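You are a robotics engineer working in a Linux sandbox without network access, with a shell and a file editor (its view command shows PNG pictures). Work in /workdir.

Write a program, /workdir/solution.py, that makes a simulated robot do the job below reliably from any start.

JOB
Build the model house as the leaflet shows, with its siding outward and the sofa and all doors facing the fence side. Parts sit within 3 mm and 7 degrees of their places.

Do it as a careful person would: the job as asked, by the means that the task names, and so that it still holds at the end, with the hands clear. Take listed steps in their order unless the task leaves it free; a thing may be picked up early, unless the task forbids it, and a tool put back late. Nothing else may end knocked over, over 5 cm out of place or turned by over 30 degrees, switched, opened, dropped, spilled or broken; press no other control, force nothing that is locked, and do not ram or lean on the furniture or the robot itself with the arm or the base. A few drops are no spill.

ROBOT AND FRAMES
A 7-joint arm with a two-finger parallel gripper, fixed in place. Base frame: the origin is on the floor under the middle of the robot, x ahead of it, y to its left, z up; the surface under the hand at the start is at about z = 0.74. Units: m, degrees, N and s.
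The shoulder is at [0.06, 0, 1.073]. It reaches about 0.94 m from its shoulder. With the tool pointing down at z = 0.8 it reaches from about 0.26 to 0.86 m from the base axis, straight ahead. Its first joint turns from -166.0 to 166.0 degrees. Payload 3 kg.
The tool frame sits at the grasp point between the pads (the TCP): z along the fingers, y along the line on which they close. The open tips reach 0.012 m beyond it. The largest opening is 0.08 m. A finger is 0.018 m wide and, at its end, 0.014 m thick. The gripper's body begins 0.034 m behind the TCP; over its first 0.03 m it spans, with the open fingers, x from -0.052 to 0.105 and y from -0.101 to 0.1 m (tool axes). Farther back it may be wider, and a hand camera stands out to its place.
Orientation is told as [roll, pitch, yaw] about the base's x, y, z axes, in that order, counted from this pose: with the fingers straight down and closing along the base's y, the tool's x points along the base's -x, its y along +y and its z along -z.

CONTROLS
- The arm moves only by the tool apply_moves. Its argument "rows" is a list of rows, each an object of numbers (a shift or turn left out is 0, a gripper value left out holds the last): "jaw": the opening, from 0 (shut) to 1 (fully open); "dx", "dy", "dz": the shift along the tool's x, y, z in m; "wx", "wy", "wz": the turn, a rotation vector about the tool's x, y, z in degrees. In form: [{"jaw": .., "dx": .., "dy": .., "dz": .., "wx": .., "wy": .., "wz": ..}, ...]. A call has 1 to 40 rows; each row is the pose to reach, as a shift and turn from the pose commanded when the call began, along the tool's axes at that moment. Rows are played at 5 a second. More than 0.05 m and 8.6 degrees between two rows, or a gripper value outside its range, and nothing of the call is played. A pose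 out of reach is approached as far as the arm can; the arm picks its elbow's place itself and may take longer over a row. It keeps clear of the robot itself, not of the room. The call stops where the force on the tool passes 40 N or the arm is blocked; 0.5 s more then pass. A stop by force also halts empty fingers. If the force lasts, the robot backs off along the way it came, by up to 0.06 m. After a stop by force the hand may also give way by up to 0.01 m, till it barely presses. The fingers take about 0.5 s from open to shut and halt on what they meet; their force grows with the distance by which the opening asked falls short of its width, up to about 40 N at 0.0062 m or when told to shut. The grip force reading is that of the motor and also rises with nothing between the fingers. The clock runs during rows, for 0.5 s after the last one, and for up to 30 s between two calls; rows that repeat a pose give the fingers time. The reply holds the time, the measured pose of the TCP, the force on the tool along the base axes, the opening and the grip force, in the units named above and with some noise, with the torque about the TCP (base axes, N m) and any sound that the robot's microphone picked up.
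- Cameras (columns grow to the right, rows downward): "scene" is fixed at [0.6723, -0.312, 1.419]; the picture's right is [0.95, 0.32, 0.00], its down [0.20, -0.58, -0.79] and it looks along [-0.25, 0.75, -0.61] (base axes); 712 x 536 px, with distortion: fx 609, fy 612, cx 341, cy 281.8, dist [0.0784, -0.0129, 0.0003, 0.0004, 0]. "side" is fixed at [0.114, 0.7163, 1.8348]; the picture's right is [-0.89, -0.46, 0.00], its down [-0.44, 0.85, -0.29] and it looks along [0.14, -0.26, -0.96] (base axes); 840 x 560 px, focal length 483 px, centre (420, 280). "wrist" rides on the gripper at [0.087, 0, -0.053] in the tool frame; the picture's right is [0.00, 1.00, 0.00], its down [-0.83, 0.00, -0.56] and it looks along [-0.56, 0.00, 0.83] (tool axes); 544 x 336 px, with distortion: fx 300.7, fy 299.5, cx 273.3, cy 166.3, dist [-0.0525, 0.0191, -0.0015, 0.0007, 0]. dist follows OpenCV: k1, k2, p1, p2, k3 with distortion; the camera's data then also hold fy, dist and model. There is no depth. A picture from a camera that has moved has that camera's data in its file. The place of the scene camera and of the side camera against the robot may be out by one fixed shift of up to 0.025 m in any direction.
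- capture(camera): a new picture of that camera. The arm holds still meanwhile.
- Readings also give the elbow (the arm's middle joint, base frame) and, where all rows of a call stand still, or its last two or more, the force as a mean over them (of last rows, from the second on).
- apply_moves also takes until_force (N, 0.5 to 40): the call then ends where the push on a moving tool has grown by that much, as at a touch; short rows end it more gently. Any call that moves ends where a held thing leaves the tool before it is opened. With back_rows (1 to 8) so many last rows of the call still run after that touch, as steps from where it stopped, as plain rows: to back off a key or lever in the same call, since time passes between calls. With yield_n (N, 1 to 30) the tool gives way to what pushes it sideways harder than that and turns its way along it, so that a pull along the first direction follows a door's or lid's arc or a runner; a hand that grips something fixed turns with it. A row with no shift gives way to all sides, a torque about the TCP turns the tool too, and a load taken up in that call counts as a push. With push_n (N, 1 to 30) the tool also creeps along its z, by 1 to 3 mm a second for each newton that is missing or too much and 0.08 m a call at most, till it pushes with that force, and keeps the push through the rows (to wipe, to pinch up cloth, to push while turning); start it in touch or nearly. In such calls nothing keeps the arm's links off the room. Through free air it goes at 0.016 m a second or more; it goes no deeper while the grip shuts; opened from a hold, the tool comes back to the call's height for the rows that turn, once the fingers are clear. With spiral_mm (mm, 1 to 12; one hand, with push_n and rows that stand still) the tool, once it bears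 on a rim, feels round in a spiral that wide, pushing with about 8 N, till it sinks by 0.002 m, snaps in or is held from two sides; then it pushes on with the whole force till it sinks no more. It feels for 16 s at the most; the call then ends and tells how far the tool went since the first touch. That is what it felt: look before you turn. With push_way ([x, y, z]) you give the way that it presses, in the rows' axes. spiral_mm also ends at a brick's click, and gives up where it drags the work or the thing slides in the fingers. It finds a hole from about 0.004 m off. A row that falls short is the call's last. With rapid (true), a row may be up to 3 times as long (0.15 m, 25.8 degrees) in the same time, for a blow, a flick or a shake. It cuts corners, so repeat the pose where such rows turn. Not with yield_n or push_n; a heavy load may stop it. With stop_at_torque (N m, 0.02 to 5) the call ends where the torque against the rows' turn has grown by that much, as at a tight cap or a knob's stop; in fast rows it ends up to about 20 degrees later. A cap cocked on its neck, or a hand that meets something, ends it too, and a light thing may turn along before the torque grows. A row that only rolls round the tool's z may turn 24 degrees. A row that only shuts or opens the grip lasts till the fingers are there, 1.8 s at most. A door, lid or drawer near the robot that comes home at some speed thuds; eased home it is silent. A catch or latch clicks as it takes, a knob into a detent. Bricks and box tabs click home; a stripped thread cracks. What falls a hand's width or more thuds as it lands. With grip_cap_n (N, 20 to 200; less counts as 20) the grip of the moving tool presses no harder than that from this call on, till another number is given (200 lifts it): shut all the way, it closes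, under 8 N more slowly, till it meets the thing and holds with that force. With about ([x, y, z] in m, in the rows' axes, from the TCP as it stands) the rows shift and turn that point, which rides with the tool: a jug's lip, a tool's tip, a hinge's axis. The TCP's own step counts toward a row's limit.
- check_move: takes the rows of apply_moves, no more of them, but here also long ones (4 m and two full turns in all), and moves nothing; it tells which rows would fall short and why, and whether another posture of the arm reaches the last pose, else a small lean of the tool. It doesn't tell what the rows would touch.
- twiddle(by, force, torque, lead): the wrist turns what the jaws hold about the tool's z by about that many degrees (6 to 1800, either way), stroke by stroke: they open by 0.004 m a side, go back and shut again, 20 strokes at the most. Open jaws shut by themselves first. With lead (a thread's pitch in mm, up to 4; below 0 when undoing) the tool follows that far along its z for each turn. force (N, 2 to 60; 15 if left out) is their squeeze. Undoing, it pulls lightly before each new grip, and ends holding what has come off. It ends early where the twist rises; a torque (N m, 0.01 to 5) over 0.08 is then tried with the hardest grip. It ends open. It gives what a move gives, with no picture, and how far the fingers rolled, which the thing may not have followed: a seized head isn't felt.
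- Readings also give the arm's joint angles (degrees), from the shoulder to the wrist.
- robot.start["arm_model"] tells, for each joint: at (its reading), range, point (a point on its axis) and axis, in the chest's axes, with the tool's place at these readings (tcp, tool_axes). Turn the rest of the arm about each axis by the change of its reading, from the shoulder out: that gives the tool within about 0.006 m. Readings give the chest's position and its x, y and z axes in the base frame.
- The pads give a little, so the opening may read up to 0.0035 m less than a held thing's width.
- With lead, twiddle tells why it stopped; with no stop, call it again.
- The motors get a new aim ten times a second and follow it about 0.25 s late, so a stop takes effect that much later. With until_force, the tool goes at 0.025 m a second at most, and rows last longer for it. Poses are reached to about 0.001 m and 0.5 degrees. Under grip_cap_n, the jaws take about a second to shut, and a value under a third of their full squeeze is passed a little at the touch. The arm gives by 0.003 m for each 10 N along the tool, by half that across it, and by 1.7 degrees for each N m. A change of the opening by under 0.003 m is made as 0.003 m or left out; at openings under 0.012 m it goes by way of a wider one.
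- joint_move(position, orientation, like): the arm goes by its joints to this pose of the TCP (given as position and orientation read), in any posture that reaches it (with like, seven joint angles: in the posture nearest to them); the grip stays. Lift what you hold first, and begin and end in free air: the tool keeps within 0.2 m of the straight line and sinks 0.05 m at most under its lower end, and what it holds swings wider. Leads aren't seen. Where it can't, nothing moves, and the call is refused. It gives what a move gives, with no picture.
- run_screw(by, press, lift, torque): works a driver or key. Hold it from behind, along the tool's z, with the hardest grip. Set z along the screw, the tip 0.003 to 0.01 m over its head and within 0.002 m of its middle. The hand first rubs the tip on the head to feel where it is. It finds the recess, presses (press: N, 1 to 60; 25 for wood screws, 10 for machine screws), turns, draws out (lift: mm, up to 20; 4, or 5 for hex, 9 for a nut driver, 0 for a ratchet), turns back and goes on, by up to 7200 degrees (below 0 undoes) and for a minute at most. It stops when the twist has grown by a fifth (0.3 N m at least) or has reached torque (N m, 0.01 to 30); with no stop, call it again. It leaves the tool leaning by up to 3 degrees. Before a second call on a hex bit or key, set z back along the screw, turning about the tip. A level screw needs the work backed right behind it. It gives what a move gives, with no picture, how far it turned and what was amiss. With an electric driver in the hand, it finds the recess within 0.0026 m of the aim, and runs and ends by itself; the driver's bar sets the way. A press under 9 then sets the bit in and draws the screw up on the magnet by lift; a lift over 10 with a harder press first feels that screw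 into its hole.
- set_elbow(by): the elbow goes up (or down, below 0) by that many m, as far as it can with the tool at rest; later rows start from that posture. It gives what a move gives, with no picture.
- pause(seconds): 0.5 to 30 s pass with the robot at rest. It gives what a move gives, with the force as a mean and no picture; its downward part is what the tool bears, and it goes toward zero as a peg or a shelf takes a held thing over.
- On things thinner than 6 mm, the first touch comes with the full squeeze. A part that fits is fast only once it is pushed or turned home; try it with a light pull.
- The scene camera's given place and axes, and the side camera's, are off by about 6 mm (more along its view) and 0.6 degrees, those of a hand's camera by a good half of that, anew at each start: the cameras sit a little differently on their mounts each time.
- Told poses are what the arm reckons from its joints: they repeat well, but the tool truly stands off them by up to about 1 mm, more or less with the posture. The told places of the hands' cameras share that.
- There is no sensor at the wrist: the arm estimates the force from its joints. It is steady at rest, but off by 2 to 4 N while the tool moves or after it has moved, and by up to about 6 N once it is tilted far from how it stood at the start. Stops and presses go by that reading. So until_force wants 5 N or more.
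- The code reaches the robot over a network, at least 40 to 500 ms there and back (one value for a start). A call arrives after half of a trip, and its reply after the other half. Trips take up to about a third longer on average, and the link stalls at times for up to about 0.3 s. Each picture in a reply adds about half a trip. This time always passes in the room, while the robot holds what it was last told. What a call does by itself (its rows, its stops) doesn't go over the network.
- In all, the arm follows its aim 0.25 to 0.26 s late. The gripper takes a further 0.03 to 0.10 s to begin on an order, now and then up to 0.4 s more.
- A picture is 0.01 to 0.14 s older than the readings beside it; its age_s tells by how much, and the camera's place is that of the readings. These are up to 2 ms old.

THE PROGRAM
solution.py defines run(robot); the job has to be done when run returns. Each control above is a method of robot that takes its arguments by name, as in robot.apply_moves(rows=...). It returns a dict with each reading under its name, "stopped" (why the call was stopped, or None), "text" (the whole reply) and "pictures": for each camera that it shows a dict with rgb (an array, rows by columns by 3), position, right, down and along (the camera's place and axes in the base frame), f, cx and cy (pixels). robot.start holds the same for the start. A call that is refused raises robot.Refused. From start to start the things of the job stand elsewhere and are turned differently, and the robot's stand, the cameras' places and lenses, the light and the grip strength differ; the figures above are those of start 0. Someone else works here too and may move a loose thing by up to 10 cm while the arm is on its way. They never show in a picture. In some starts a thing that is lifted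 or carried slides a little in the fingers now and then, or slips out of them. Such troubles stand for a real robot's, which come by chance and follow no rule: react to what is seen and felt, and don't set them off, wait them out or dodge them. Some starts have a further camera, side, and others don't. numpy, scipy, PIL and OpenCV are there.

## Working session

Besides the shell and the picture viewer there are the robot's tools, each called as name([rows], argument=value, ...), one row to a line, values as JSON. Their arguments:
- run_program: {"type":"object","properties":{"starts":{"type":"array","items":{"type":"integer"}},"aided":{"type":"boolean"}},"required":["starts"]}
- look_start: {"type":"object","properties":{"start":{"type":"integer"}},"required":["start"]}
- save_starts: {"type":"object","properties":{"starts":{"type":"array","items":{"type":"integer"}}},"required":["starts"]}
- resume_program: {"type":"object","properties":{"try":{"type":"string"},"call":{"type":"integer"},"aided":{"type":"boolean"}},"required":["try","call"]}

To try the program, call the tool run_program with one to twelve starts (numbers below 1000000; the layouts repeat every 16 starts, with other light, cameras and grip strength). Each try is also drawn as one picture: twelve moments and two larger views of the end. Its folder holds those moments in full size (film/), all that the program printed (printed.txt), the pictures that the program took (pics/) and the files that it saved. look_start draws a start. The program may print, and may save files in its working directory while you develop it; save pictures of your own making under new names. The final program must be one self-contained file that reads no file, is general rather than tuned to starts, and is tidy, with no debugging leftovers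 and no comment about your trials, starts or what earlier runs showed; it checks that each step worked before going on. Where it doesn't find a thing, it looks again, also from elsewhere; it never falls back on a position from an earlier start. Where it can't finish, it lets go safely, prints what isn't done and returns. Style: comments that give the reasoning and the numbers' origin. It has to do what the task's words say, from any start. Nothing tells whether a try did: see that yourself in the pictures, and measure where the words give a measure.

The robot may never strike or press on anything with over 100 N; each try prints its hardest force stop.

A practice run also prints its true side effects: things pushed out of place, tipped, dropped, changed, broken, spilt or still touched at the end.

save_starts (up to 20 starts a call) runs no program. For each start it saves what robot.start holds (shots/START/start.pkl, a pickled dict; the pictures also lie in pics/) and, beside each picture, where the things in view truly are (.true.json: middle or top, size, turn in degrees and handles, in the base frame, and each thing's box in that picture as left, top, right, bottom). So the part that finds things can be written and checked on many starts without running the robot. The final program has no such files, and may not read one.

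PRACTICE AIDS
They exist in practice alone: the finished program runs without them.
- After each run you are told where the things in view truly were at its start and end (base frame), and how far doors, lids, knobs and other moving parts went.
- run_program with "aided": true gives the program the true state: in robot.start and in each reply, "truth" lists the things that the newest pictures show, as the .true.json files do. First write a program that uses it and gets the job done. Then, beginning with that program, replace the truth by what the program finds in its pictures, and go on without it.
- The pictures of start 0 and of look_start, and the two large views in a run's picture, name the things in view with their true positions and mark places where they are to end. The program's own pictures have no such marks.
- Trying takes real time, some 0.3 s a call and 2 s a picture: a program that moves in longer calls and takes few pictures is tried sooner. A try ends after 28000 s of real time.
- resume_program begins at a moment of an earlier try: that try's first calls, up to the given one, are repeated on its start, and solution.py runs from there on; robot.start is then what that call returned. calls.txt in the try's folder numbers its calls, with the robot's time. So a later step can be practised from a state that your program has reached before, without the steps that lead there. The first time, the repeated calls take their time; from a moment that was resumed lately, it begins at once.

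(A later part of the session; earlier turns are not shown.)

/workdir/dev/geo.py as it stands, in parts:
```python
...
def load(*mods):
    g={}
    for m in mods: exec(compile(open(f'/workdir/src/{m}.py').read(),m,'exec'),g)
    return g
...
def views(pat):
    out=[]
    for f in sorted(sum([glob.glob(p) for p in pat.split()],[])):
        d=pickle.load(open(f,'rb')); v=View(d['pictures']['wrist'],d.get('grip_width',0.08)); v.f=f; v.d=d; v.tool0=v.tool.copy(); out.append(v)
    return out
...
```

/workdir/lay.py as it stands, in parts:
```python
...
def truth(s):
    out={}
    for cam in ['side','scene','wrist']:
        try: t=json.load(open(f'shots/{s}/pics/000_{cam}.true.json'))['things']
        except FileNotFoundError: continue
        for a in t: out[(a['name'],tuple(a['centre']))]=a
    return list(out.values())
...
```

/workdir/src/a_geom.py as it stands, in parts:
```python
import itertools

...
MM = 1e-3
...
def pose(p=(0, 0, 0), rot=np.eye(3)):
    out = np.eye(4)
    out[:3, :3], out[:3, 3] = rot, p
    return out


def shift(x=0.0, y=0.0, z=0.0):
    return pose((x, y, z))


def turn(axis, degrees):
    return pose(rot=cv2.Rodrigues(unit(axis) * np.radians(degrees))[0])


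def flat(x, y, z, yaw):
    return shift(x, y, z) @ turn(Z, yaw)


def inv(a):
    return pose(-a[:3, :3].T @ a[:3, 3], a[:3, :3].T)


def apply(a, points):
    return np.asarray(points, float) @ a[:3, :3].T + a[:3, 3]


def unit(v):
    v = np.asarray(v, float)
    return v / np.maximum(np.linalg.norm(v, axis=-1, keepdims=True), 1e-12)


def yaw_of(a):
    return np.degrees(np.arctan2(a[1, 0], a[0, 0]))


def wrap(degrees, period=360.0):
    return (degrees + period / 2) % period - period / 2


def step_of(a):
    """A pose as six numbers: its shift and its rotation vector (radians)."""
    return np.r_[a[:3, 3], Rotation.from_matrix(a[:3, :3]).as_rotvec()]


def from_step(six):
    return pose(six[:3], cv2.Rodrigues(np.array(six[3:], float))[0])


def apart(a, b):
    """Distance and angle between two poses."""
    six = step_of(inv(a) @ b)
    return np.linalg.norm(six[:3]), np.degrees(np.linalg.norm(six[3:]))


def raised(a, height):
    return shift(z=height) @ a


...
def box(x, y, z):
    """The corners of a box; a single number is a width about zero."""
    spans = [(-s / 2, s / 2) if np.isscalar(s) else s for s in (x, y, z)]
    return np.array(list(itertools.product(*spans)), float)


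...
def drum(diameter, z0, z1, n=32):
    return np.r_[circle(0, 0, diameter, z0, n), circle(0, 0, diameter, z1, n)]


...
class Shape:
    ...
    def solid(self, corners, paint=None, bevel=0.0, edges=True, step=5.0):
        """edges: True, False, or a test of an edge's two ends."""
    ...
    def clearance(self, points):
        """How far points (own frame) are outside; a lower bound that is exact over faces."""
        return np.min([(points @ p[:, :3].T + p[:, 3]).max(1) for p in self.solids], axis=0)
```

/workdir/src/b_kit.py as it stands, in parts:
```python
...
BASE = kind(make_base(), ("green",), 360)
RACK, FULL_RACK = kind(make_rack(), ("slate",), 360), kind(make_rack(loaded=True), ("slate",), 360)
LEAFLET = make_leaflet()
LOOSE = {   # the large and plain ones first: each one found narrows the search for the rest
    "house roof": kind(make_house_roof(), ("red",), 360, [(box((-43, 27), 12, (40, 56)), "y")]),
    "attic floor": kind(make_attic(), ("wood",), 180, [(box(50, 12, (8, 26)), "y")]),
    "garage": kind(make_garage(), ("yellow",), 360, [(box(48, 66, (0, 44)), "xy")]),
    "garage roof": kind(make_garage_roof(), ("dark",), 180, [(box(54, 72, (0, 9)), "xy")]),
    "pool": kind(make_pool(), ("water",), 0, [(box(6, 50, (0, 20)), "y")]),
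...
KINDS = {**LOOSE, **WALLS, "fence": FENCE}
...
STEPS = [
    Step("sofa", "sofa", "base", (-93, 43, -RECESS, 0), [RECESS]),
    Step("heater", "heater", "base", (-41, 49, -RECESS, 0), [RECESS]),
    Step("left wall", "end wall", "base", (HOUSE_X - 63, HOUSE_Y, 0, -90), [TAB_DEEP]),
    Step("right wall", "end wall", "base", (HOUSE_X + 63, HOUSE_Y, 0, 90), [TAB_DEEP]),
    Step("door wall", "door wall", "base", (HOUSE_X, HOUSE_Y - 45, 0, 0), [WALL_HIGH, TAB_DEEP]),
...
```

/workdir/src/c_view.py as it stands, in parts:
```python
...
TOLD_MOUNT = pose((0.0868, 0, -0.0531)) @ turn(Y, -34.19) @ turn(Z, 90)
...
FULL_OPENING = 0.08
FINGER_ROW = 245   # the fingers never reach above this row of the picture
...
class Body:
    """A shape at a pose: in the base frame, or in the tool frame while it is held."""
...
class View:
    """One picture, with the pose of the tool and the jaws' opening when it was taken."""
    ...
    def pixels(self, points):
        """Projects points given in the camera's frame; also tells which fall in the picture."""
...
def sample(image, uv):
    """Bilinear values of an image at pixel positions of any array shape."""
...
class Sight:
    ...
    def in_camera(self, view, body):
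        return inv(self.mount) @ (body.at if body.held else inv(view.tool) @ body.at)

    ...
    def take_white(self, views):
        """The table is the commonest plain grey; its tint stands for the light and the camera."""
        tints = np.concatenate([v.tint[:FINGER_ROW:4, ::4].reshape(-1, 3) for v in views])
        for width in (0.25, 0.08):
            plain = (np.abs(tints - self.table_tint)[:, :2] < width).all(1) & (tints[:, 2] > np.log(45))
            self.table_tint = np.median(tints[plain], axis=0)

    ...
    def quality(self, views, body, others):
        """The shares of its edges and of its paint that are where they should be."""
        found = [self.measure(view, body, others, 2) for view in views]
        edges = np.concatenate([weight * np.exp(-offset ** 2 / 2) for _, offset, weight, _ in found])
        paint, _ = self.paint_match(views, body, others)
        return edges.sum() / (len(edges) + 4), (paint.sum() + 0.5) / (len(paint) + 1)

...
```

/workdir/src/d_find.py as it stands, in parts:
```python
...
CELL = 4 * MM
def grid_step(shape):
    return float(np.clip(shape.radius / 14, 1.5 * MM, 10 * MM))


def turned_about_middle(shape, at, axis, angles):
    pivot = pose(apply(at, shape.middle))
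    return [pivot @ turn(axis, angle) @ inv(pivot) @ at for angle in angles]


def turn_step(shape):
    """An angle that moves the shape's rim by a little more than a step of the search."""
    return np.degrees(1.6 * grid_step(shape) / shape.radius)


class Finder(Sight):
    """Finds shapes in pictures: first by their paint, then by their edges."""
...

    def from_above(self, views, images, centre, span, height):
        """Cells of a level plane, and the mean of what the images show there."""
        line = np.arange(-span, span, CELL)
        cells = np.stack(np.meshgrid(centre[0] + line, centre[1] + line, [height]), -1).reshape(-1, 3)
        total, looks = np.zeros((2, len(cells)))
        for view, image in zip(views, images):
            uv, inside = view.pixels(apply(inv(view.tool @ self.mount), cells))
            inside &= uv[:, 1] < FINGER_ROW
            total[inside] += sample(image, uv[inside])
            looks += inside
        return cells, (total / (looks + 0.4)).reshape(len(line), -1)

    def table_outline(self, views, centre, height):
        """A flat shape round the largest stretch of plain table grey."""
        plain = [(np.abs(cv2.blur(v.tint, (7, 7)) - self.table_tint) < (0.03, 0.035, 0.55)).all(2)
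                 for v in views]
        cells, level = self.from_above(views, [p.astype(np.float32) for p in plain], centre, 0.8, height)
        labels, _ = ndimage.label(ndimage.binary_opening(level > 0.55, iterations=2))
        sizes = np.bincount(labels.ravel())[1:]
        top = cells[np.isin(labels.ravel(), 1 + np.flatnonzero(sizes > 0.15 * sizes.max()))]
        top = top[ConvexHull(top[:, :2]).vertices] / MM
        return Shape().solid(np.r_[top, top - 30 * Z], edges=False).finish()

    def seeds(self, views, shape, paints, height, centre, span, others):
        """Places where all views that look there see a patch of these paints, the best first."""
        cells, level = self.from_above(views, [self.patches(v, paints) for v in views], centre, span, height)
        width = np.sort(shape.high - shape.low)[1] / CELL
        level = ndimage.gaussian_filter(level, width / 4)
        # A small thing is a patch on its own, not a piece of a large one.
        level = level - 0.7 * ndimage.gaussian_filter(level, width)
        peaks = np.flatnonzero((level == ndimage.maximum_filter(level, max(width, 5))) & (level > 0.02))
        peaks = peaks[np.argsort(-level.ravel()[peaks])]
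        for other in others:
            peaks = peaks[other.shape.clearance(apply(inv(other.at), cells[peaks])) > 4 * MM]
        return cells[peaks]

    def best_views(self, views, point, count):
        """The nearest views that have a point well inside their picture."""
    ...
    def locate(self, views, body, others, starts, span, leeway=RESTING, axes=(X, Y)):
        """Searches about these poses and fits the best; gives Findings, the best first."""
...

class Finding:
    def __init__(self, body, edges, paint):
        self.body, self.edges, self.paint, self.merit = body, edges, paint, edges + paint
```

```bash
cd /workdir && cat > src/e_arm.py <<'E'
# ---------------------------------------------------------------- the arm

DOWN = pose(rot=np.diag([-1.0, 1.0, -1.0]))   # the tool at orientation [0, 0, 0]
# From the arm model: the shoulder, the two long links with their elbow offset,
# and the way from the TCP back and aside to the wrist's middle joint.
SHOULDER = np.array([0.06, 0.0, 1.073])
UPPER_ARM, FOREARM, ELBOW_ASIDE, WRIST_BACK, WRIST_ASIDE = 0.316, 0.384, 0.0825, 0.207, 0.088
# The elbow is straight at 27 degrees; 40 keeps 5 mm of reach in hand.
JOINT_RANGES = np.array([(-164, 164), (-99, 99), (-164, 164), (40, 174),
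                         (-164, 164), (-33, 179), (-209, 119)], float)


def dot(a, b):
    return (a * b).sum(-1, keepdims=True)


def signed_angle(a, b, axis):
    return np.degrees(np.arctan2(dot(np.cross(a, b), axis), dot(a, b)))


def reach_for(tools):
    """For one pose or many: the joint angles with the elbow straight up, the wrist and its hinge."""
    along = tools[..., :3, 2]
    flange = tools[..., :3, 3] - WRIST_BACK * along - SHOULDER
    upper, fore = np.hypot(UPPER_ARM, ELBOW_ASIDE), np.hypot(FOREARM, ELBOW_ASIDE)
    lead1, lead2 = np.arctan2(ELBOW_ASIDE, UPPER_ARM), np.arctan2(ELBOW_ASIDE, FOREARM)
    forearm = unit(flange * [1, 1, 0])
    # The wrist's offset lies in the plane of forearm and tool, which depends on it in turn.
    for _ in range(5):
        aside = unit(forearm - dot(forearm, along) * along)
        aside *= np.sign(dot(aside * [1, 1, 0], flange))
        wrist = flange - WRIST_ASIDE * aside
        span, out = np.sqrt(dot(wrist, wrist)), unit(wrist * [1, 1, 0])
        bend = np.arccos(np.clip((span ** 2 - upper ** 2 - fore ** 2) / (2 * upper * fore), -1, 1)) + lead1 + lead2
        lift = np.arccos(np.clip((span ** 2 + upper ** 2 - fore ** 2) / (2 * span * upper), -1, 1))
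        lean = np.arccos(wrist[..., 2:] / span) - lift - lead1
        forearm = np.sin(lean + bend) * out + np.cos(lean + bend) * Z
    hinge = np.cross(aside, along)
    angles = [signed_angle(X, out, Z), np.degrees(lean), 0 * lean, np.degrees(bend),
              signed_angle(np.cross(Z, out), hinge, forearm), signed_angle(forearm, along, hinge),
              wrap(signed_angle(-aside, tools[..., :3, 0], along) + 45) - 45]
    return np.concatenate(angles, -1), wrist + SHOULDER, hinge


def joint_room(angles):
    """How many degrees the tightest joint has left."""
    return np.minimum(angles - JOINT_RANGES[:, 0], JOINT_RANGES[:, 1] - angles).min(-1)


def bearing(point):
    return np.degrees(np.arctan2(point[1] - SHOULDER[1], point[0] - SHOULDER[0]))


def stance(tool):
    """The tool's twist and lean (two angles) against the arm's own direction.

    The twist is counted so that it never runs through the last joint's stop.
    """
    rot = turn(Z, -bearing(tool[:3, 3])) @ tool @ DOWN
    twist = wrap(np.degrees(np.arctan2(rot[1, 0] - rot[0, 1], rot[0, 0] + rot[1, 1])) - 45) + 45
    return np.r_[twist, np.degrees(step_of(rot @ turn(Z, -twist))[3:5])]


def with_stance(point, angles):
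    lean = from_step(np.radians([0, 0, 0, angles[1], angles[2], 0]))
    return pose(point) @ turn(Z, bearing(point)) @ lean @ turn(Z, angles[0]) @ DOWN


def swing(a, b):
    """Poses on the way from a to b: straight, but bent round the robot where it is near."""
    near = min(0.30, *(np.linalg.norm((t[:3, 3] - SHOULDER)[:2]) for t in (a, b)))
    first, last = stance(a), stance(b)
    count = int(max(apart(a, b)[0] / 0.025, np.abs(last - first).max() / 10)) + 1
    out = [a]
    for share in np.arange(1, count + 1) / count:
        point = (1 - share) * a[:3, 3] + share * b[:3, 3] - SHOULDER
        point[:2] *= max(1, near / np.linalg.norm(point[:2]))
        out.append(with_stance(point + SHOULDER, first + share * (last - first)))
    return out


def between(a, b, share):
    return a @ from_step(share * step_of(inv(a) @ b))


class Arm:
    """Moves the tool through poses, and keeps the last readings."""
    ROW_SHIFT, ROW_TURN = 0.045, 8.0   # just under the limits for a row

    def __init__(self, robot):
        self.robot = robot
        self.note(robot.start)
        self.aim = self.at

    def note(self, reply):
        rot = Rotation.from_euler("xyz", reply["orientation"], degrees=True).as_matrix()
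        self.at = pose(reply["position"], rot) @ DOWN
        self.width, self.joints = reply["grip_width"], np.array(reply["joint angles"])
        self.force, self.stopped = np.array(reply["ft_force"]), reply["stopped"]

    def play(self, poses, opening=None, **options):
        """One call. After a stop the arm's aim is the place where the tool got to."""
        steps = [step_of(inv(self.aim) @ p) for p in poses]
        rows = [dict(zip(("dx", "dy", "dz", "wx", "wy", "wz"), map(float, np.r_[s[:3], np.degrees(s[3:])])))
                for s in steps]
        for row in rows if opening is not None else ():
            row["jaw"] = float(np.clip(opening / FULL_OPENING, 0, 1))
        self.note(self.robot.apply_moves(rows=rows, **options))
        there = not self.stopped and apart(self.at, poses[-1])[0] < 5 * MM
        self.aim = poses[-1] if there else self.at
        return there

    def go(self, path, opening=None, row=ROW_SHIFT, **options):
        """Follows a list of poses, starting and ending gently; tells whether it got there."""
        path = [self.aim, *path]
        sizes = [apart(a, b) for a, b in zip(path, path[1:])]
        marks = np.cumsum([0] + [max(d / row, angle / self.ROW_TURN, 1e-6) for d, angle in sizes])
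        ease = np.ones(int(marks[-1]) + 3 if marks[-1] > 1 else 1)
        if len(ease) > 4:
            ease[[1, -2]] = 0.7
        if len(ease) > 2:
            ease[[0, -1]] = 0.35
        poses = []
        for mark in np.cumsum(ease) / ease.sum() * marks[-1]:
            k = min(np.searchsorted(marks, mark), len(sizes)) - 1
            poses.append(between(path[k], path[k + 1], (mark - marks[k]) / (marks[k + 1] - marks[k])))
        while poses:
            # Rotation vectors count from the call's first pose, so a call turns by less than half a turn.
            count = next((i for i, p in enumerate(poses[:40]) if apart(self.aim, p)[1] > 170), 40)
            if not self.play(poses[:count], opening, **options):
                return False
            poses = poses[count:]
        return True

    def grip(self, opening):
        self.play([self.aim], opening)

    def raise_elbow(self):
        self.note(self.robot.set_elbow(by=0.3))

    def jump(self, tool):
        """Goes by the joints, into the posture with the elbow up; tells whether it could."""
        angles = Rotation.from_matrix((tool @ DOWN)[:3, :3]).as_euler("xyz", degrees=True)
        try:
            self.note(self.robot.joint_move(position=tool[:3, 3].tolist(), orientation=angles.tolist(),
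                                            like=reach_for(tool)[0].tolist()))
        except self.robot.Refused:
            return False
        self.aim = self.at
        return not self.stopped

    def look(self):
        return View(self.robot.capture(camera="wrist")["pictures"]["wrist"], self.width)


def aimed(target, heading, dip, distance):
    """The tool pose whose camera looks at a point, along a heading and this far below level."""
    own_dip = np.degrees(np.arcsin(TOLD_MOUNT[2, 2]))
    tool = turn(Z, heading) @ turn(Y, dip - own_dip) @ DOWN
    return pose(target - apply(tool @ TOLD_MOUNT, distance * Z)) @ tool
E
cat > src/f_plan.py <<'E'
# ---------------------------------------------------------------- planning grasps

def skin(corners, step):
    """Points about a step apart (mm in, m out) on the faces of a convex solid."""
    points = []
    for a, b, c in corners[ConvexHull(corners).simplices]:
        n = int(max(np.linalg.norm([a - b, b - c, c - a], axis=1)) / step) + 1
        points += [a + (b - a) * i / n + (c - a) * j / n for i in range(n + 1) for j in range(n + 1 - i)]
    _, first = np.unique(np.round(np.array(points) / step), axis=0, return_index=True)
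    return np.r_[corners, np.array(points)[first]] * MM


@functools.cache
def skin_of(shape):
    return np.concatenate([skin(corners / MM, 5) for corners in shape.corners])


# The hand in tool axes, from its data and side views: body, plug, camera, its bracket and the
# last link with its handle. A finger is taken as the hull of its tip and its slanting shank.
HAND = np.concatenate([
    skin(np.r_[box(36, 202, (-35, -34)), box(64, 206, (-105, -95))], 8),
    skin(box((-53, -20), 36, (-100, -44)), 8), skin(box((72, 106), 40, (-75, -36)), 8),
    skin(box((20, 85), 30, (-100, -58)), 12), skin(drum(190, -150, -108, 16), 20)])
HAND_CORNERS = HAND[ConvexHull(HAND).vertices]
FINGER_SKIN = skin(np.r_[box(18, (0, 14.4), (-5, 12)), box(21, (0, 27), (-34, -21))], 3)
PAD_SPOTS = np.array([(x, 0, z) for x in np.linspace(-8, 8, 9) for z in np.linspace(-4, 10, 8)])
WRIST_RADIUS = 0.062
STANDOFF = 0.06   # this far above a grasp, the part is in the middle of the hand camera's picture


def finger_points(opening):
    one = FINGER_SKIN + opening / 2 * Y
    return np.r_[one, one * [1, -1, 1]]


class Room:
    """Obstacles, each with all that lies under it: what clears them can also go straight up."""

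    def __init__(self, bodies, floor):
        solids = [(planes @ inv(body.at), apply(body.at, corners))
                  for body in bodies for planes, corners in zip(body.shape.solids, body.shape.corners)]
        self.floor = floor
        self.planes = [planes[planes[:, 2] > -0.5] for planes, _ in solids]
        self.lows = np.reshape([corners.min(0) - Z for _, corners in solids], (-1, 3))
        self.highs = np.reshape([corners.max(0) for _, corners in solids], (-1, 3))

    def gap(self, points, enough):
        """The least distance (a lower bound) of the points from the obstacles, up to enough."""
        low, high = points.min(0), points.max(0)
        least = min(enough, low[2] - self.floor)
        for k in np.flatnonzero(np.maximum(low - self.highs, self.lows - high).max(1) < least):
            near = points[((points < self.highs[k] + least) & (points > self.lows[k] - least)).all(1)]
            if len(near):
                least = min(least, (near @ self.planes[k][:, :3].T + self.planes[k][:, 3]).max(1).min())
        return least

    def hand_gap(self, tool, wrist, hinge, enough):
        """The same for the hand without its fingers, and for the wrist."""
        wrist = wrist + np.outer([-0.05, 0, 0.05], hinge)
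        return min(self.gap(apply(tool, HAND), enough), self.gap(wrist, enough + WRIST_RADIUS) - WRIST_RADIUS)

    def passes(self, tools, load, margin):
        """Whether the arm reaches all these poses with room round the hand and its load."""
        angles, wrists, hinges = reach_for(np.array(tools))
        return joint_room(angles).min() > 0 and all(
            min(self.gap(apply(tool, load), margin), self.hand_gap(tool, wrist, hinge, margin)) > 0.99 * margin
            for tool, wrist, hinge in zip(tools, wrists, hinges))


class Grasp:
    """The tool's pose in a part's frame, the width between the pads, and how poor a hold it is."""

    def __init__(self, tool, width, cost):
        self.tool, self.width, self.cost = tool, width, cost


@functools.cache
def grasps_of(shape):
    out = []
    for corners, axes in shape.grips:
        low, high = corners.min(0), corners.max(0)
        middle, half = (low + high) / 2, (high - low) / 2
        for k in map("xyz".index, axes):
            i, j = [n for n in range(3) if n != k]
            marks = [sorted({0.0, *(s * (half[n] - d) for s in (-1, 1) for d in (-5, -2, 0, 2, 5, 9) if d < half[n])})
                     for n in (i, j)]
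            # A face narrower than the pad is held as well as it can be once the pad covers it.
            full = min(len(PAD_SPOTS), np.prod(np.minimum(2 * half[[i, j]], 16)) / 4)
            for angle in range(0, 360, 10):
                closing = np.eye(3)[k]
                along = apply(turn(closing, angle), -np.eye(3)[j])
                axes_there = np.c_[np.cross(closing, along), closing, along]
                for a, b in itertools.product(*marks):
                    tool = pose(middle + a * np.eye(3)[i] + b * np.eye(3)[j], axes_there)
                    pad = apply(tool, PAD_SPOTS)
                    touch = pad[(np.abs(pad - middle) <= half + 0.01)[:, [i, j]].all(1)]
                    if len(touch) < max(0.33 * full, 8):
                        continue
                    # Off-centre holds let the part's weight and the push of seating it turn it.
                    lever = touch.mean(0) - shape.middle / MM
                    cost = 3 * max(0, 1 - len(touch) / full) + 0.03 * np.linalg.norm(lever[:2])
                    cost += 0.03 * abs(tool[:3, 0] @ (touch.mean(0) - tool[:3, 3])) + 0.008 * half[k]
                    tool[:3, 3] *= MM
                    depth = ((shape.hull - tool[:3, 3]) @ -along).max()
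                    if depth < 0.030 or shape.clearance(apply(tool, HAND[::3])).min() > 4 * MM:
                        out += [Grasp(tool @ turn(Z, flip), 2 * half[k] * MM, cost) for flip in (0, 180)]
    return out


class Hold:
    """A way to have a grasp on a part that lies somewhere: in which of its like poses, and how wide."""

    def __init__(self, like, opening, cost):
        self.like, self.opening, self.cost = like, opening, cost


class Leg:
    """One carry: from a start to an end, with one grasp."""

    def __init__(self, start, end, grasp, take, leave):
        self.start, self.end, self.grasp, self.take, self.leave = start, end, grasp, take, leave
        self.cost = grasp.cost + take.cost + leave.cost


class Stand:
    """All grasps on a part in one pose: cheap lower bounds of their costs, and true costs on demand."""

    def __init__(self, body, room):
        self.body, self.room, self.judged = body, room, {}
        self.grasps = grasps_of(body.shape)
        self.tools = body.at @ np.array(body.shape.likes)[:, None] @ np.array([g.tool for g in self.grasps])
        lean = np.degrees(np.arccos(np.clip(-self.tools[..., 2, 2], -1, 1)))
        lowest = (self.tools[..., 2, :3] @ HAND_CORNERS.T).min(-1) + self.tools[..., 2, 3]
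        fair = (lean < 62) & (lowest > room.floor + 3 * MM)
        tools, lean = self.tools[fair], lean[fair]
        angles, *wrist = reach_for(tools)
        joints = np.minimum(joint_room(angles), joint_room(reach_for(raised(tools, 1.5 * STANDOFF))[0]))
        self.wrists, self.floors = np.zeros((*fair.shape, 2, 3)), np.full(fair.shape, np.inf)
        self.wrists[fair] = np.stack(wrist, 1)
        self.floors[fair] = np.where(joints > 3, lean / 30 + (lean / 40) ** 2 + 0.002 * np.abs(angles[:, 6])
                                     + np.maximum(0, 20 / np.maximum(joints, 3) - 1) / 2, np.inf)

    def judge(self, k, index, taking):
        tool, grasp, shape = self.tools[k, index], self.grasps[index], self.body.shape
        hand = self.room.hand_gap(tool, *self.wrists[k, index], 15 * MM)
        best = None
        for spare in () if hand < 4 * MM else (7 * MM, 4 * MM, 2 * MM) if taking else (3 * MM, 2 * MM):
            # Openings under 12 mm are made by way of a wider one.
            opening = float(np.clip(grasp.width + 2 * spare, 12.5 * MM, FULL_OPENING))
            points = finger_points(opening)
            gap = self.room.gap(apply(tool, points), 3.5 * MM)
            if gap > 1 * MM:
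                # The fingers must also get past the part itself on their way down or up.
                path = np.concatenate([apply(raised(tool, h), points) for h in (0, 0.008, 0.02)])
                own = shape.clearance(apply(inv(self.body.at @ shape.likes[k]), path)).min()
                cost = 1.5 * (3.5 * MM / gap - 1) + max(0, (5 if taking else 3) * MM / max(own, 1e-6) - 1)
                if own > 0.9 * MM and (best is None or cost < best[0]):
                    best = cost, opening
                if cost < 0.01:
                    break
        return best and Hold(shape.likes[k], best[1], best[0] + self.floors[k, index] + 15 * MM / hand - 1)

    def hold(self, index, taking):
        """The best Hold for one grasp, or None."""
        if (index, taking) not in self.judged:
            best = None
            for k in np.argsort(self.floors[:, index]):
                if self.floors[k, index] >= (best.cost - 0.05 if best else np.inf):
                    break
                hold = self.judge(k, index, taking)
                if hold and (best is None or hold.cost < best.cost):
                    best = hold
            self.judged[index, taking] = best
        return self.judged[index, taking]

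    def carry_to(self, end, limit=np.inf):
        """The cheapest Leg to another Stand, if there is one under the limit."""
        floors = np.array([g.cost for g in self.grasps]) + self.floors.min(0) + end.floors.min(0)
        best = None
        for index in np.argsort(floors):
            if floors[index] >= limit - 0.1:
                break
            leave = end.hold(index, False)
            take = leave and self.hold(index, True)
            leg = take and Leg(self.body, end.body, self.grasps[index], take, leave)
            if leg and leg.cost < limit:
                best, limit = leg, leg.cost
        return best
E
sed -i 's/^import itertools/import functools\nimport itertools/' src/a_geom.py
cat > dev/data.py <<'E'
"""dev: survey data with true poses"""
exec(open('/workdir/dev/geo.py').read())
for _m in ('d_find','e_arm','f_plan'): exec(compile(open(f'/workdir/src/{_m}.py').read(),_m,'exec'),globals())
sys.path.insert(0,'/workdir'); import lay,time
np.set_printoptions(suppress=True,linewidth=170,precision=3)
TK={'garden base':'base','fence panel':'fence','model sofa':'sofa','model water heater':'heater','model garage':'garage','model pool':'pool','model doghouse':'doghouse'}
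SH={**KINDS,'base':BASE,'rack':RACK}
def true_bodies(s):
    cwd=os.getcwd(); os.chdir('/workdir'); T=lay.truth(s%16); os.chdir(cwd); out=[]
    for k,t in enumerate(T):
        n=TK.get(t['name'],t['name']); sh=SH[n]; z=t['foot_top_z'][0]-sh.low[2]
        out.append(Body(n+str(k),sh,flat(*t['centre'][:2],z,t['yaw']))); out[-1].kind=n
    e=[b for b in out if b.kind=='end wall']; r=Body('rack',SH['rack'],flat(*(e[0].at[:3,3]+e[1].at[:3,3])/2,yaw_of(e[0].at))); r.kind='rack'
    return out+[r]
def survey(s,run='008'):
    V=[]
    for p,w,at,j in pickle.load(open(f'/workdir/runs/{run}_start{s}/views.pkl','rb')):
        v=View(p,w); v.tool0=v.tool.copy(); V.append(v)
    return V
def calibrated(s):
    m,white,L=pickle.load(open('/workdir/dev/cal008.pkl','rb'))[s]; S=Finder(); S.mount=m; B=[]
    for n,k,at in L: k=TK.get(k,k); B.append(Body(n,SH[k],at)); B[-1].kind=k
    return survey(s),S,B,white
LEAF={0:(-52,161,5),1:(2,169,2),2:(-7,207,6),3:(58,206,-2),4:(34,161,1),5:(22,167,1),6:(-38,148,2),7:(48,186,7),8:(39,147,1),9:(45,151,-3),10:(-42,212,-12),11:(33,168,-10)}
E
cat > /tmp/p.py <<'E'
exec(open('/workdir/dev/data.py').read())
t0=time.time(); print({k:len(grasps_of(v)) for k,v in KINDS.items()},time.time()-t0)
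def show(n,leg,R,t0):
    if not leg: print('  %-11s NONE %.1fs'%(n,time.time()-t0)); return
    g=leg.grasp; T=[b.at@h.like@g.tool for b,h in ((leg.start,leg.take),(leg.end,leg.leave))]; r=[reach_for(t) for t in T]
    print('  %-11s c%.1f (g%.1f t%.1f l%.1f) w%.0f at%s lean %.0f/%.0f j7 %.0f/%.0f gap %.0f/%.0f jr %.0f/%.0f op %.0f/%.0f %.1fs'%(n,leg.cost,g.cost,leg.take.cost,leg.leave.cost,g.width/MM,np.round(g.tool[:3,3]/MM),*[np.degrees(np.arccos(-t[2,2]*0.99999)) for t in T],*[x[0][6] for x in r],*[R.hand_gap(t,x[1],x[2],.03)/MM for t,x in zip(T,r)],*[joint_room(x[0]) for x in r],leg.take.opening/MM,leg.leave.opening/MM,time.time()-t0))
for s in map(int,sys.argv[1:]):
    B=true_bodies(s); base=B[0]; away=base.at@turn(Z,0 if base.at[:2,1]@base.at[:2,3]>0 else 180); l=LEAF.get(s,(0,150,0))
    B+=[Body('leaf',LEAFLET,away@flat(l[0]*MM,l[1]*MM,-0.02,l[2]))]; built={'base':base}; print('start',s); out=''
    for st in STEPS:
        cands=[b for b in B if b.shape is st.shape and b not in built.values()]
        goal=Body(st.name,st.shape,built[st.carrier].at@st.place); t0=time.time(); res=[]
        for b in cands:
            R=Room([x for x in B if x is not b],0.74); res.append((Stand(b,R).carry_to(Stand(goal,R)),b,R))
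        res.sort(key=lambda r:r[0].cost if r[0] else 1e9); r,b,R=res[0]
        if not r or r.cost>3 or s==0: show(st.name,r,R,t0)
        B.remove(b); B.append(goal); built[st.name]=goal
E
python /tmp/p.py 0 1 2 3 4 5 6 7 8 9 10 11
```

```text
{'house roof': 1548, 'attic floor': 2454, 'garage': 8992, 'garage roof': 9144, 'pool': 6052, 'sofa': 10836, 'doghouse': 12922, 'chimney': 2710, 'heater': 5600, 'end wall': 8372, 'door wall': 8028, 'window wall': 8028, 'fence': 10522} 11.550656080245972
start 0
  sofa        c1.5 (g1.1 t0.1 l0.3) w44 at[ 0.  0. 21.] lean 0/0 j7 -55/-148 gap 30/30 jr 45/57 op 58/50 0.1s
  heater      c0.4 (g0.1 t0.3 l0.0) w18 at[ 0.  0. 30.] lean 0/0 j7 -6/-17 gap 30/30 jr 16/60 op 32/24 0.6s
  left wall   c0.2 (g0.0 t0.1 l0.1) w6 at[ 0.  0. 53.] lean 0/0 j7 -31/36 gap 18/30 jr 57/58 op 20/12 0.1s
  right wall  c0.4 (g0.0 t0.1 l0.3) w6 at[ 0.  0. 57.] lean 0/0 j7 -34/-154 gap 29/22 jr 50/55 op 20/12 0.0s
  door wall   c0.2 (g0.0 t0.1 l0.1) w6 at[ 0.  0. 57.] lean 0/0 j7 -28/-57 gap 30/24 jr 60/57 op 20/12 0.0s
  window wall c1.5 (g0.0 t0.5 l1.0) w6 at[ 0.  0. 53.] lean 10/10 j7 -32/105 gap 30/21 jr 31/14 op 20/12 0.0s
  garage      c1.0 (g0.3 t0.2 l0.4) w66 at[ 0.  0. 42.] lean 0/0 j7 -104/-69 gap 30/12 jr 62/57 op 80/72 0.0s
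  attic floor c1.4 (g0.6 t0.7 l0.1) w12 at[-16.   0.  24.] lean 0/0 j7 60/-60 gap 30/30 jr 12/63 op 26/18 0.1s
  garage roof c0.7 (g0.3 t0.3 l0.1) w72 at[ 0.  0. 11.] lean 0/0 j7 14/-69 gap 30/24 jr 45/56 op 80/78 0.1s
  house roof  c0.6 (g0.3 t0.2 l0.1) w12 at[-8.  0. 54.] lean 0/0 j7 -96/-58 gap 30/30 jr 46/66 op 26/18 0.0s
  pool        c1.0 (g0.2 t0.0 l0.7) w50 at[ 1.  0. 20.] lean 0/0 j7 4/-62 gap 30/11 jr 23/54 op 64/56 2.8s
  doghouse    c0.6 (g0.2 t0.3 l0.1) w28 at[ 0.  0. 22.] lean 0/0 j7 -49/-75 gap 13/30 jr 29/34 op 42/34 0.1s
  chimney     c0.2 (g0.1 t0.0 l0.1) w17 at[ 0.  0. 43.] lean 0/0 j7 -4/-63 gap 30/30 jr 25/60 op 31/23 0.0s
  right fence c8.5 (g3.0 t2.1 l3.4) w4 at[33.  0. 33.] lean 30/30 j7 101/46 gap 17/5 jr 18/36 op 19/12 18.6s
  left fence  NONE 8.5s
start 1
  sofa        c4.0 (g1.9 t1.5 l0.6) w20 at[ 0.  0. 22.] lean 10/10 j7 -17/91 gap 15/30 jr 12/28 op 34/26 0.4s
  pool        c4.3 (g1.4 t1.4 l1.5) w50 at[-3.  0. 22.] lean 20/20 j7 2/37 gap 18/22 jr 12/60 op 64/56 13.1s
  right fence c7.1 (g2.8 t1.1 l3.2) w4 at[38.  0. 28.] lean 20/20 j7 82/49 gap 18/5 jr 37/29 op 19/12 19.1s
  left fence  c5.8 (g1.7 t1.9 l2.2) w4 at[-36.   0.  23.] lean 30/30 j7 78/-28 gap 13/9 jr 38/55 op 19/12 4.4s
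start 2
  right fence c7.6 (g2.8 t1.6 l3.2) w4 at[38.  0. 28.] lean 20/20 j7 104/44 gap 23/5 jr 15/29 op 19/12 19.5s
  left fence  NONE 7.9s
start 3
  attic floor NONE 0.0s
  right fence NONE 8.7s
  left fence  NONE 6.4s
start 4
  right fence c7.1 (g2.8 t1.1 l3.2) w4 at[38.  0. 28.] lean 20/20 j7 84/54 gap 17/5 jr 35/38 op 19/12 14.6s
  left fence  c5.5 (g1.6 t1.7 l2.2) w4 at[-36.   0.  19.] lean 30/30 j7 81/-32 gap 19/9 jr 27/62 op 19/12 4.2s
start 5
  garage      c4.6 (g1.4 t1.5 l1.7) w66 at[-15.   0.  44.] lean 10/10 j7 -15/-52 gap 30/7 jr 9/52 op 80/72 0.2s
  chimney     c4.1 (g0.1 t2.3 l1.6) w17 at[-4.  0. 45.] lean 30/30 j7 3/-40 gap 30/27 jr 9/65 op 31/23 0.0s
  right fence c7.2 (g2.8 t1.1 l3.2) w4 at[38.  0. 28.] lean 20/20 j7 91/59 gap 15/5 jr 28/29 op 19/12 12.9s
  left fence  c5.5 (g1.6 t1.7 l2.2) w4 at[-36.   0.  19.] lean 30/30 j7 87/-24 gap 29/9 jr 32/60 op 19/12 4.3s
start 6
  right fence NONE 4.5s
  left fence  c6.4 (g1.1 t1.8 l3.4) w4 at[33.  0. 23.] lean 30/30 j7 94/54 gap 30/5 jr 25/60 op 19/12 3.5s
start 7
  right fence c7.1 (g2.8 t1.0 l3.2) w4 at[38.  0. 28.] lean 20/20 j7 -33/53 gap 23/5 jr 18/36 op 19/12 14.8s
  left fence  c5.5 (g1.6 t1.8 l2.2) w4 at[-36.   0.  19.] lean 30/30 j7 92/-31 gap 30/9 jr 27/61 op 19/12 3.6s
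start 8
  right fence c7.0 (g2.8 t1.0 l3.2) w4 at[38.  0. 28.] lean 20/20 j7 -40/58 gap 23/5 jr 23/34 op 19/12 18.0s
  left fence  NONE 11.4s
start 9
  heater      c3.8 (g0.1 t2.1 l1.6) w18 at[ 3.  0. 34.] lean 30/30 j7 -0/-13 gap 15/30 jr 12/42 op 32/24 0.8s
  pool        c4.2 (g1.5 t2.3 l0.5) w50 at[-1.  0. 22.] lean 10/10 j7 0/-28 gap 12/17 jr 8/40 op 64/56 12.2s
  right fence c7.5 (g2.8 t1.5 l3.2) w4 at[-38.   0.  28.] lean 20/20 j7 104/-46 gap 23/5 jr 15/57 op 19/12 14.2s
  left fence  NONE 11.6s
start 10
  heater      c4.1 (g0.1 t2.4 l1.6) w18 at[ 3.  0. 34.] lean 30/30 j7 0/-21 gap 30/27 jr 9/54 op 32/24 0.8s
  right fence c7.3 (g2.8 t1.0 l3.5) w4 at[38.  0. 28.] lean 20/20 j7 -45/31 gap 30/5 jr 27/17 op 19/12 12.4s
  left fence  c5.4 (g1.6 t1.6 l2.2) w4 at[36.  0. 19.] lean 30/30 j7 -43/-22 gap 30/9 jr 38/28 op 19/12 4.5s
start 11
  doghouse    c5.2 (g2.1 t1.9 l1.2) w28 at[10.  0. 24.] lean 20/20 j7 -108/-137 gap 9/30 jr 17/37 op 42/34 3.6s
  right fence c7.5 (g2.8 t1.5 l3.2) w4 at[38.  0. 28.] lean 20/20 j7 97/47 gap 23/5 jr 12/29 op 19/12 20.5s
  left fence  c7.4 (g3.0 t2.1 l2.2) w4 at[40.  0. 26.] lean 20/20 j7 88/-33 gap 7/7 jr 26/46 op 19/12 6.4s
```

```bash
cd /workdir && python - <<'E'
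p='src/f_plan.py'; s=open(p).read()
s=s.replace('''                    if len(touch) < max(0.33 * full, 8):''','''                    if len(touch) < max(0.4 * full, 8):''')
s=s.replace('''        for index in np.argsort(floors):
            if floors[index] >= limit - 0.1:
                break''','''        for tried, index in enumerate(np.argsort(floors)):
            # The longer the search has lasted, the less a small gain is worth.
            if floors[index] >= limit - (0.1 + 0.004 * tried if best else 0):
                break''')
open(p,'w').write(s)
p='src/b_kit.py'; s=open(p).read()
s=s.replace('''[(box(50, 12, (8, 26)), "y")]''','''[(box(50, 12, (8, 26)), "xy")]''')
open(p,'w').write(s)

p='src/d_find.py'; s=open(p).read()
i=s.index('    def from_above'); j=s.index('    def table_outline')
s=s[:i]+'''    def covered(self, view, bodies):
        """The pixels that these bodies or the fingers take up."""
        mask = np.zeros(view.rgb.shape[:2], np.uint8)
        mask[FINGER_ROW:] = 1
        for body in bodies:
            for corners in body.shape.corners:
                points = apply(self.in_camera(view, body), corners)
                if points[:, 2].min() > 0.03:
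                    cv2.fillConvexPoly(mask, cv2.convexHull(view.pixels(points)[0].astype(np.int32)), 1)
        return cv2.dilate(mask, np.ones((5, 5), np.uint8)).astype(np.float32)

    def from_above(self, views, images, centre, span, height, others=()):
        """Cells of a level plane, and the mean of what the images show there beside the others."""
        line = np.arange(-span, span, CELL)
        cells = np.stack(np.meshgrid(centre[0] + line, centre[1] + line, [height]), -1).reshape(-1, 3)
        total, looks = np.zeros((2, len(cells)))
        for view, image in zip(views, images):
            uv, inside = view.pixels(apply(inv(view.tool @ self.mount), cells))
            inside[inside] = sample(self.covered(view, others), uv[inside]) < 0.5
            total[inside] += sample(image, uv[inside])
            looks += inside
        return cells, (total / (looks + 0.6)).reshape(len(line), -1)

'''+s[j:]
s=s.replace('''    def seeds(self, views, shape, paints, height, centre, span, others):
        """Places where all views that look there see a patch of these paints, the best first."""
        cells, level = self.from_above(views, [self.patches(v, paints) for v in views], centre, span, height)''','''    def seeds(self, views, shape, height, centre, span, others):
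        """Places where all views that look there see a patch of its paint, the best first."""
        patches = [self.patches(view, shape.paints) for view in views]
        cells, level = self.from_above(views, patches, centre, span, height, others)''')
s=s.replace('''        peaks = peaks[np.argsort(-level.ravel()[peaks])]
        for other in others:
            peaks = peaks[other.shape.clearance(apply(inv(other.at), cells[peaks])) > 4 * MM]
        return cells[peaks]''','''        return cells[peaks[np.argsort(-level.ravel()[peaks])]]''')
s=s.replace('''

class Finding:''','''
    def either_way(self, views, body, others):
        """A standing body fitted as it is and turned round, the better Finding first."""
        both = []
        for at in turned_about_middle(body.shape, body.at, Z, (0, 180)):
            both += self.locate(views, body, others, [at], 2 * grid_step(body.shape) + 0.1 * body.shape.radius)[:1]
        return sorted(both, key=lambda f: -f.merit)

    def standing_near(self, views, body, others, floor, point, span):
        """The best Finding of a body that stands upright near a point, turned any way."""
        shape = body.shape
        start = shift(point[0], point[1], floor - shape.low[2]) @ pose(-shape.middle * [1, 1, 0])
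        starts = turned_about_middle(shape, start, Z, np.arange(0, shape.period + 1e-3, turn_step(shape)))
        return self.locate(views, body, others, starts, span)[0]


class Finding:''')
open(p,'w').write(s)
p='src/c_view.py'; s=open(p).read()
s=s.replace("edges.sum() / (len(edges) + 4), (paint.sum() + 0.5) / (len(paint) + 1)","edges.sum() / (len(edges) + 10), (paint.sum() + 1) / (len(paint) + 2)")
open(p,'w').write(s)
E
cat > /tmp/f.py <<'E'
exec(open('/workdir/dev/data.py').read())
for s in map(int,sys.argv[1:]):
    V,S,B,white=calibrated(s); S.take_white(V[8:]); V=V[:8]+V[11:]
    base=B[0]; away=base.at@turn(Z,0 if base.at[:2,1]@base.at[:2,3]>0 else 180); l=LEAF[s]
    known=[base,Body('leaf',LEAFLET,away@flat(l[0]*MM,l[1]*MM,-0.02,l[2]))]; t0=time.time(); table=S.table_outline(V,B[0].at[:2,3],0.74); print('start',s,end=': ')
    for kind,sh in {'rack':FULL_RACK,**LOOSE}.items():
        body=Body(kind,sh,np.eye(4)); t1=time.time()
        h=0.74+(sh.high[2]-sh.low[2])*0.6 if kind not in('rack','base') else 0.76
        seeds=S.seeds(V,sh,h,B[0].at[:2,3],0.75,known); R=Room(known,0)
        seeds=[p for p in seeds if table.clearance(np.array([[p[0],p[1],0.73]]))[0]<0.005 and R.gap(np.array([[p[0],p[1],0.741]]),0.004)>0.0039][:6]; res=[]
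        for k,p in enumerate(seeds):
            vs=S.best_views(V,p,3)
            if not vs: continue
            r=S.standing_near(vs,body,known,0.74,p,0.01+0.5*sh.radius); res.append((r,k,vs))
            if r.merit>1.35: break
        res.sort(key=lambda r:-r[0].merit); f,k,vs=res[0]; lead=9
        if sh.period==360: f,g=S.either_way(vs,f.body,known); lead=f.merit-g.merit
        b=f.body; t=[x for x in B if x.kind==kind][0]
        d=np.linalg.norm(apply(b.at,sh.middle*[0,0,1])-apply(t.at,sh.middle*[0,0,1]))*1000; dy=wrap(yaw_of(b.at)-yaw_of(t.at),sh.period or 1e-9)
        bad=d>2 or abs(wrap(dy,180))>4
        if bad or k or f.merit<1.35: print('%s%s seed%d e%.2f p%.2f err %.1f %.0f other %s;'%('BAD ' if bad else '',kind[-6:],k,f.edges,f.paint,d,dy,['%.2f/%.2f'%(x[0].edges,x[0].paint) for x in res[1:2]]),end=' ')
        if abs(dy)>90 or lead<0.1: print('flip' if abs(dy)>90 else 'lead',kind[-8:],'%.2f;'%lead,end=' ')
        known.append(b)
        if kind=='rack': known+=[x for x in B if 'wall' in x.kind or 'fence' in x.kind]
    print('%.0fs'%(time.time()-t0))
E
(python /tmp/f.py 0 1 2 3 4 5 > /tmp/o1 2>&1 & python /tmp/f.py 6 7 8 9 10 11 >/tmp/o2 2>&1; wait); cat /tmp/o1 /tmp/o2
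```

```text
start 0: heater seed0 e0.43 p0.73 err 0.6 0 other ['0.45/0.64']; 38s
start 1: lead use roof 0.07; flip garage 0.15; heater seed0 e0.46 p0.67 err 0.9 0 other ['0.33/0.18']; 30s
start 2: BAD rack seed0 e0.77 p0.79 err 2.1 0 other []; lead use roof 0.09; lead doghouse 0.02; heater seed0 e0.59 p0.76 err 0.4 -0 other ['0.31/0.40']; 34s
start 3: lead use roof 0.09; BAD sofa seed0 e0.74 p0.71 err 2.2 -0 other []; heater seed0 e0.56 p0.69 err 1.3 0 other ['0.25/0.55']; 32s
start 4: BAD rack seed0 e0.57 p0.71 err 3.0 -180 other ['0.12/0.43']; flip rack 0.16; lead use roof 0.07; flip garage 0.00; himney seed2 e0.76 p0.75 err 0.2 1 other ['0.17/0.82']; heater seed0 e0.44 p0.83 err 0.6 0 other ['0.32/0.53']; 48s
start 5: BAD rack seed0 e0.76 p0.76 err 2.1 0 other []; lead use roof 0.07; flip doghouse 0.00; himney seed1 e0.74 p0.74 err 0.2 -0 other ['0.31/0.88']; heater seed0 e0.58 p0.73 err 0.8 -0 other ['0.18/0.53']; 30s
start 6: lead use roof 0.07; flip garage 0.01; flip doghouse 0.12; heater seed0 e0.61 p0.70 err 1.1 -0 other ['0.28/0.34']; 40s
start 7: lead use roof 0.09; lead doghouse 0.08; BAD heater seed0 e0.43 p0.69 err 2.7 -0 other ['0.23/0.42']; 34s
start 8: BAD rack seed0 e0.72 p0.78 err 2.1 0 other []; lead use roof 0.08; lead doghouse 0.02; heater seed0 e0.56 p0.70 err 2.0 0 other ['0.35/0.56']; 34s
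start 9: lead use roof 0.07; lead garage 0.03; lead sofa 0.07; ghouse seed0 e0.62 p0.55 err 0.8 179 other []; flip doghouse 0.01; himney seed1 e0.76 p0.63 err 0.5 -1 other ['0.29/0.19']; BAD heater seed0 e0.34 p0.75 err 3.6 0 other ['0.38/0.27']; 34s
start 10: flip rack 0.26; lead use roof 0.09; flip doghouse 0.00; heater seed0 e0.48 p0.72 err 0.9 0 other ['0.44/0.64']; 42s
start 11: ghouse seed0 e0.71 p0.53 err 0.2 1 other []; heater seed0 e0.59 p0.70 err 0.7 0 other ['0.22/0.23']; 31s
```

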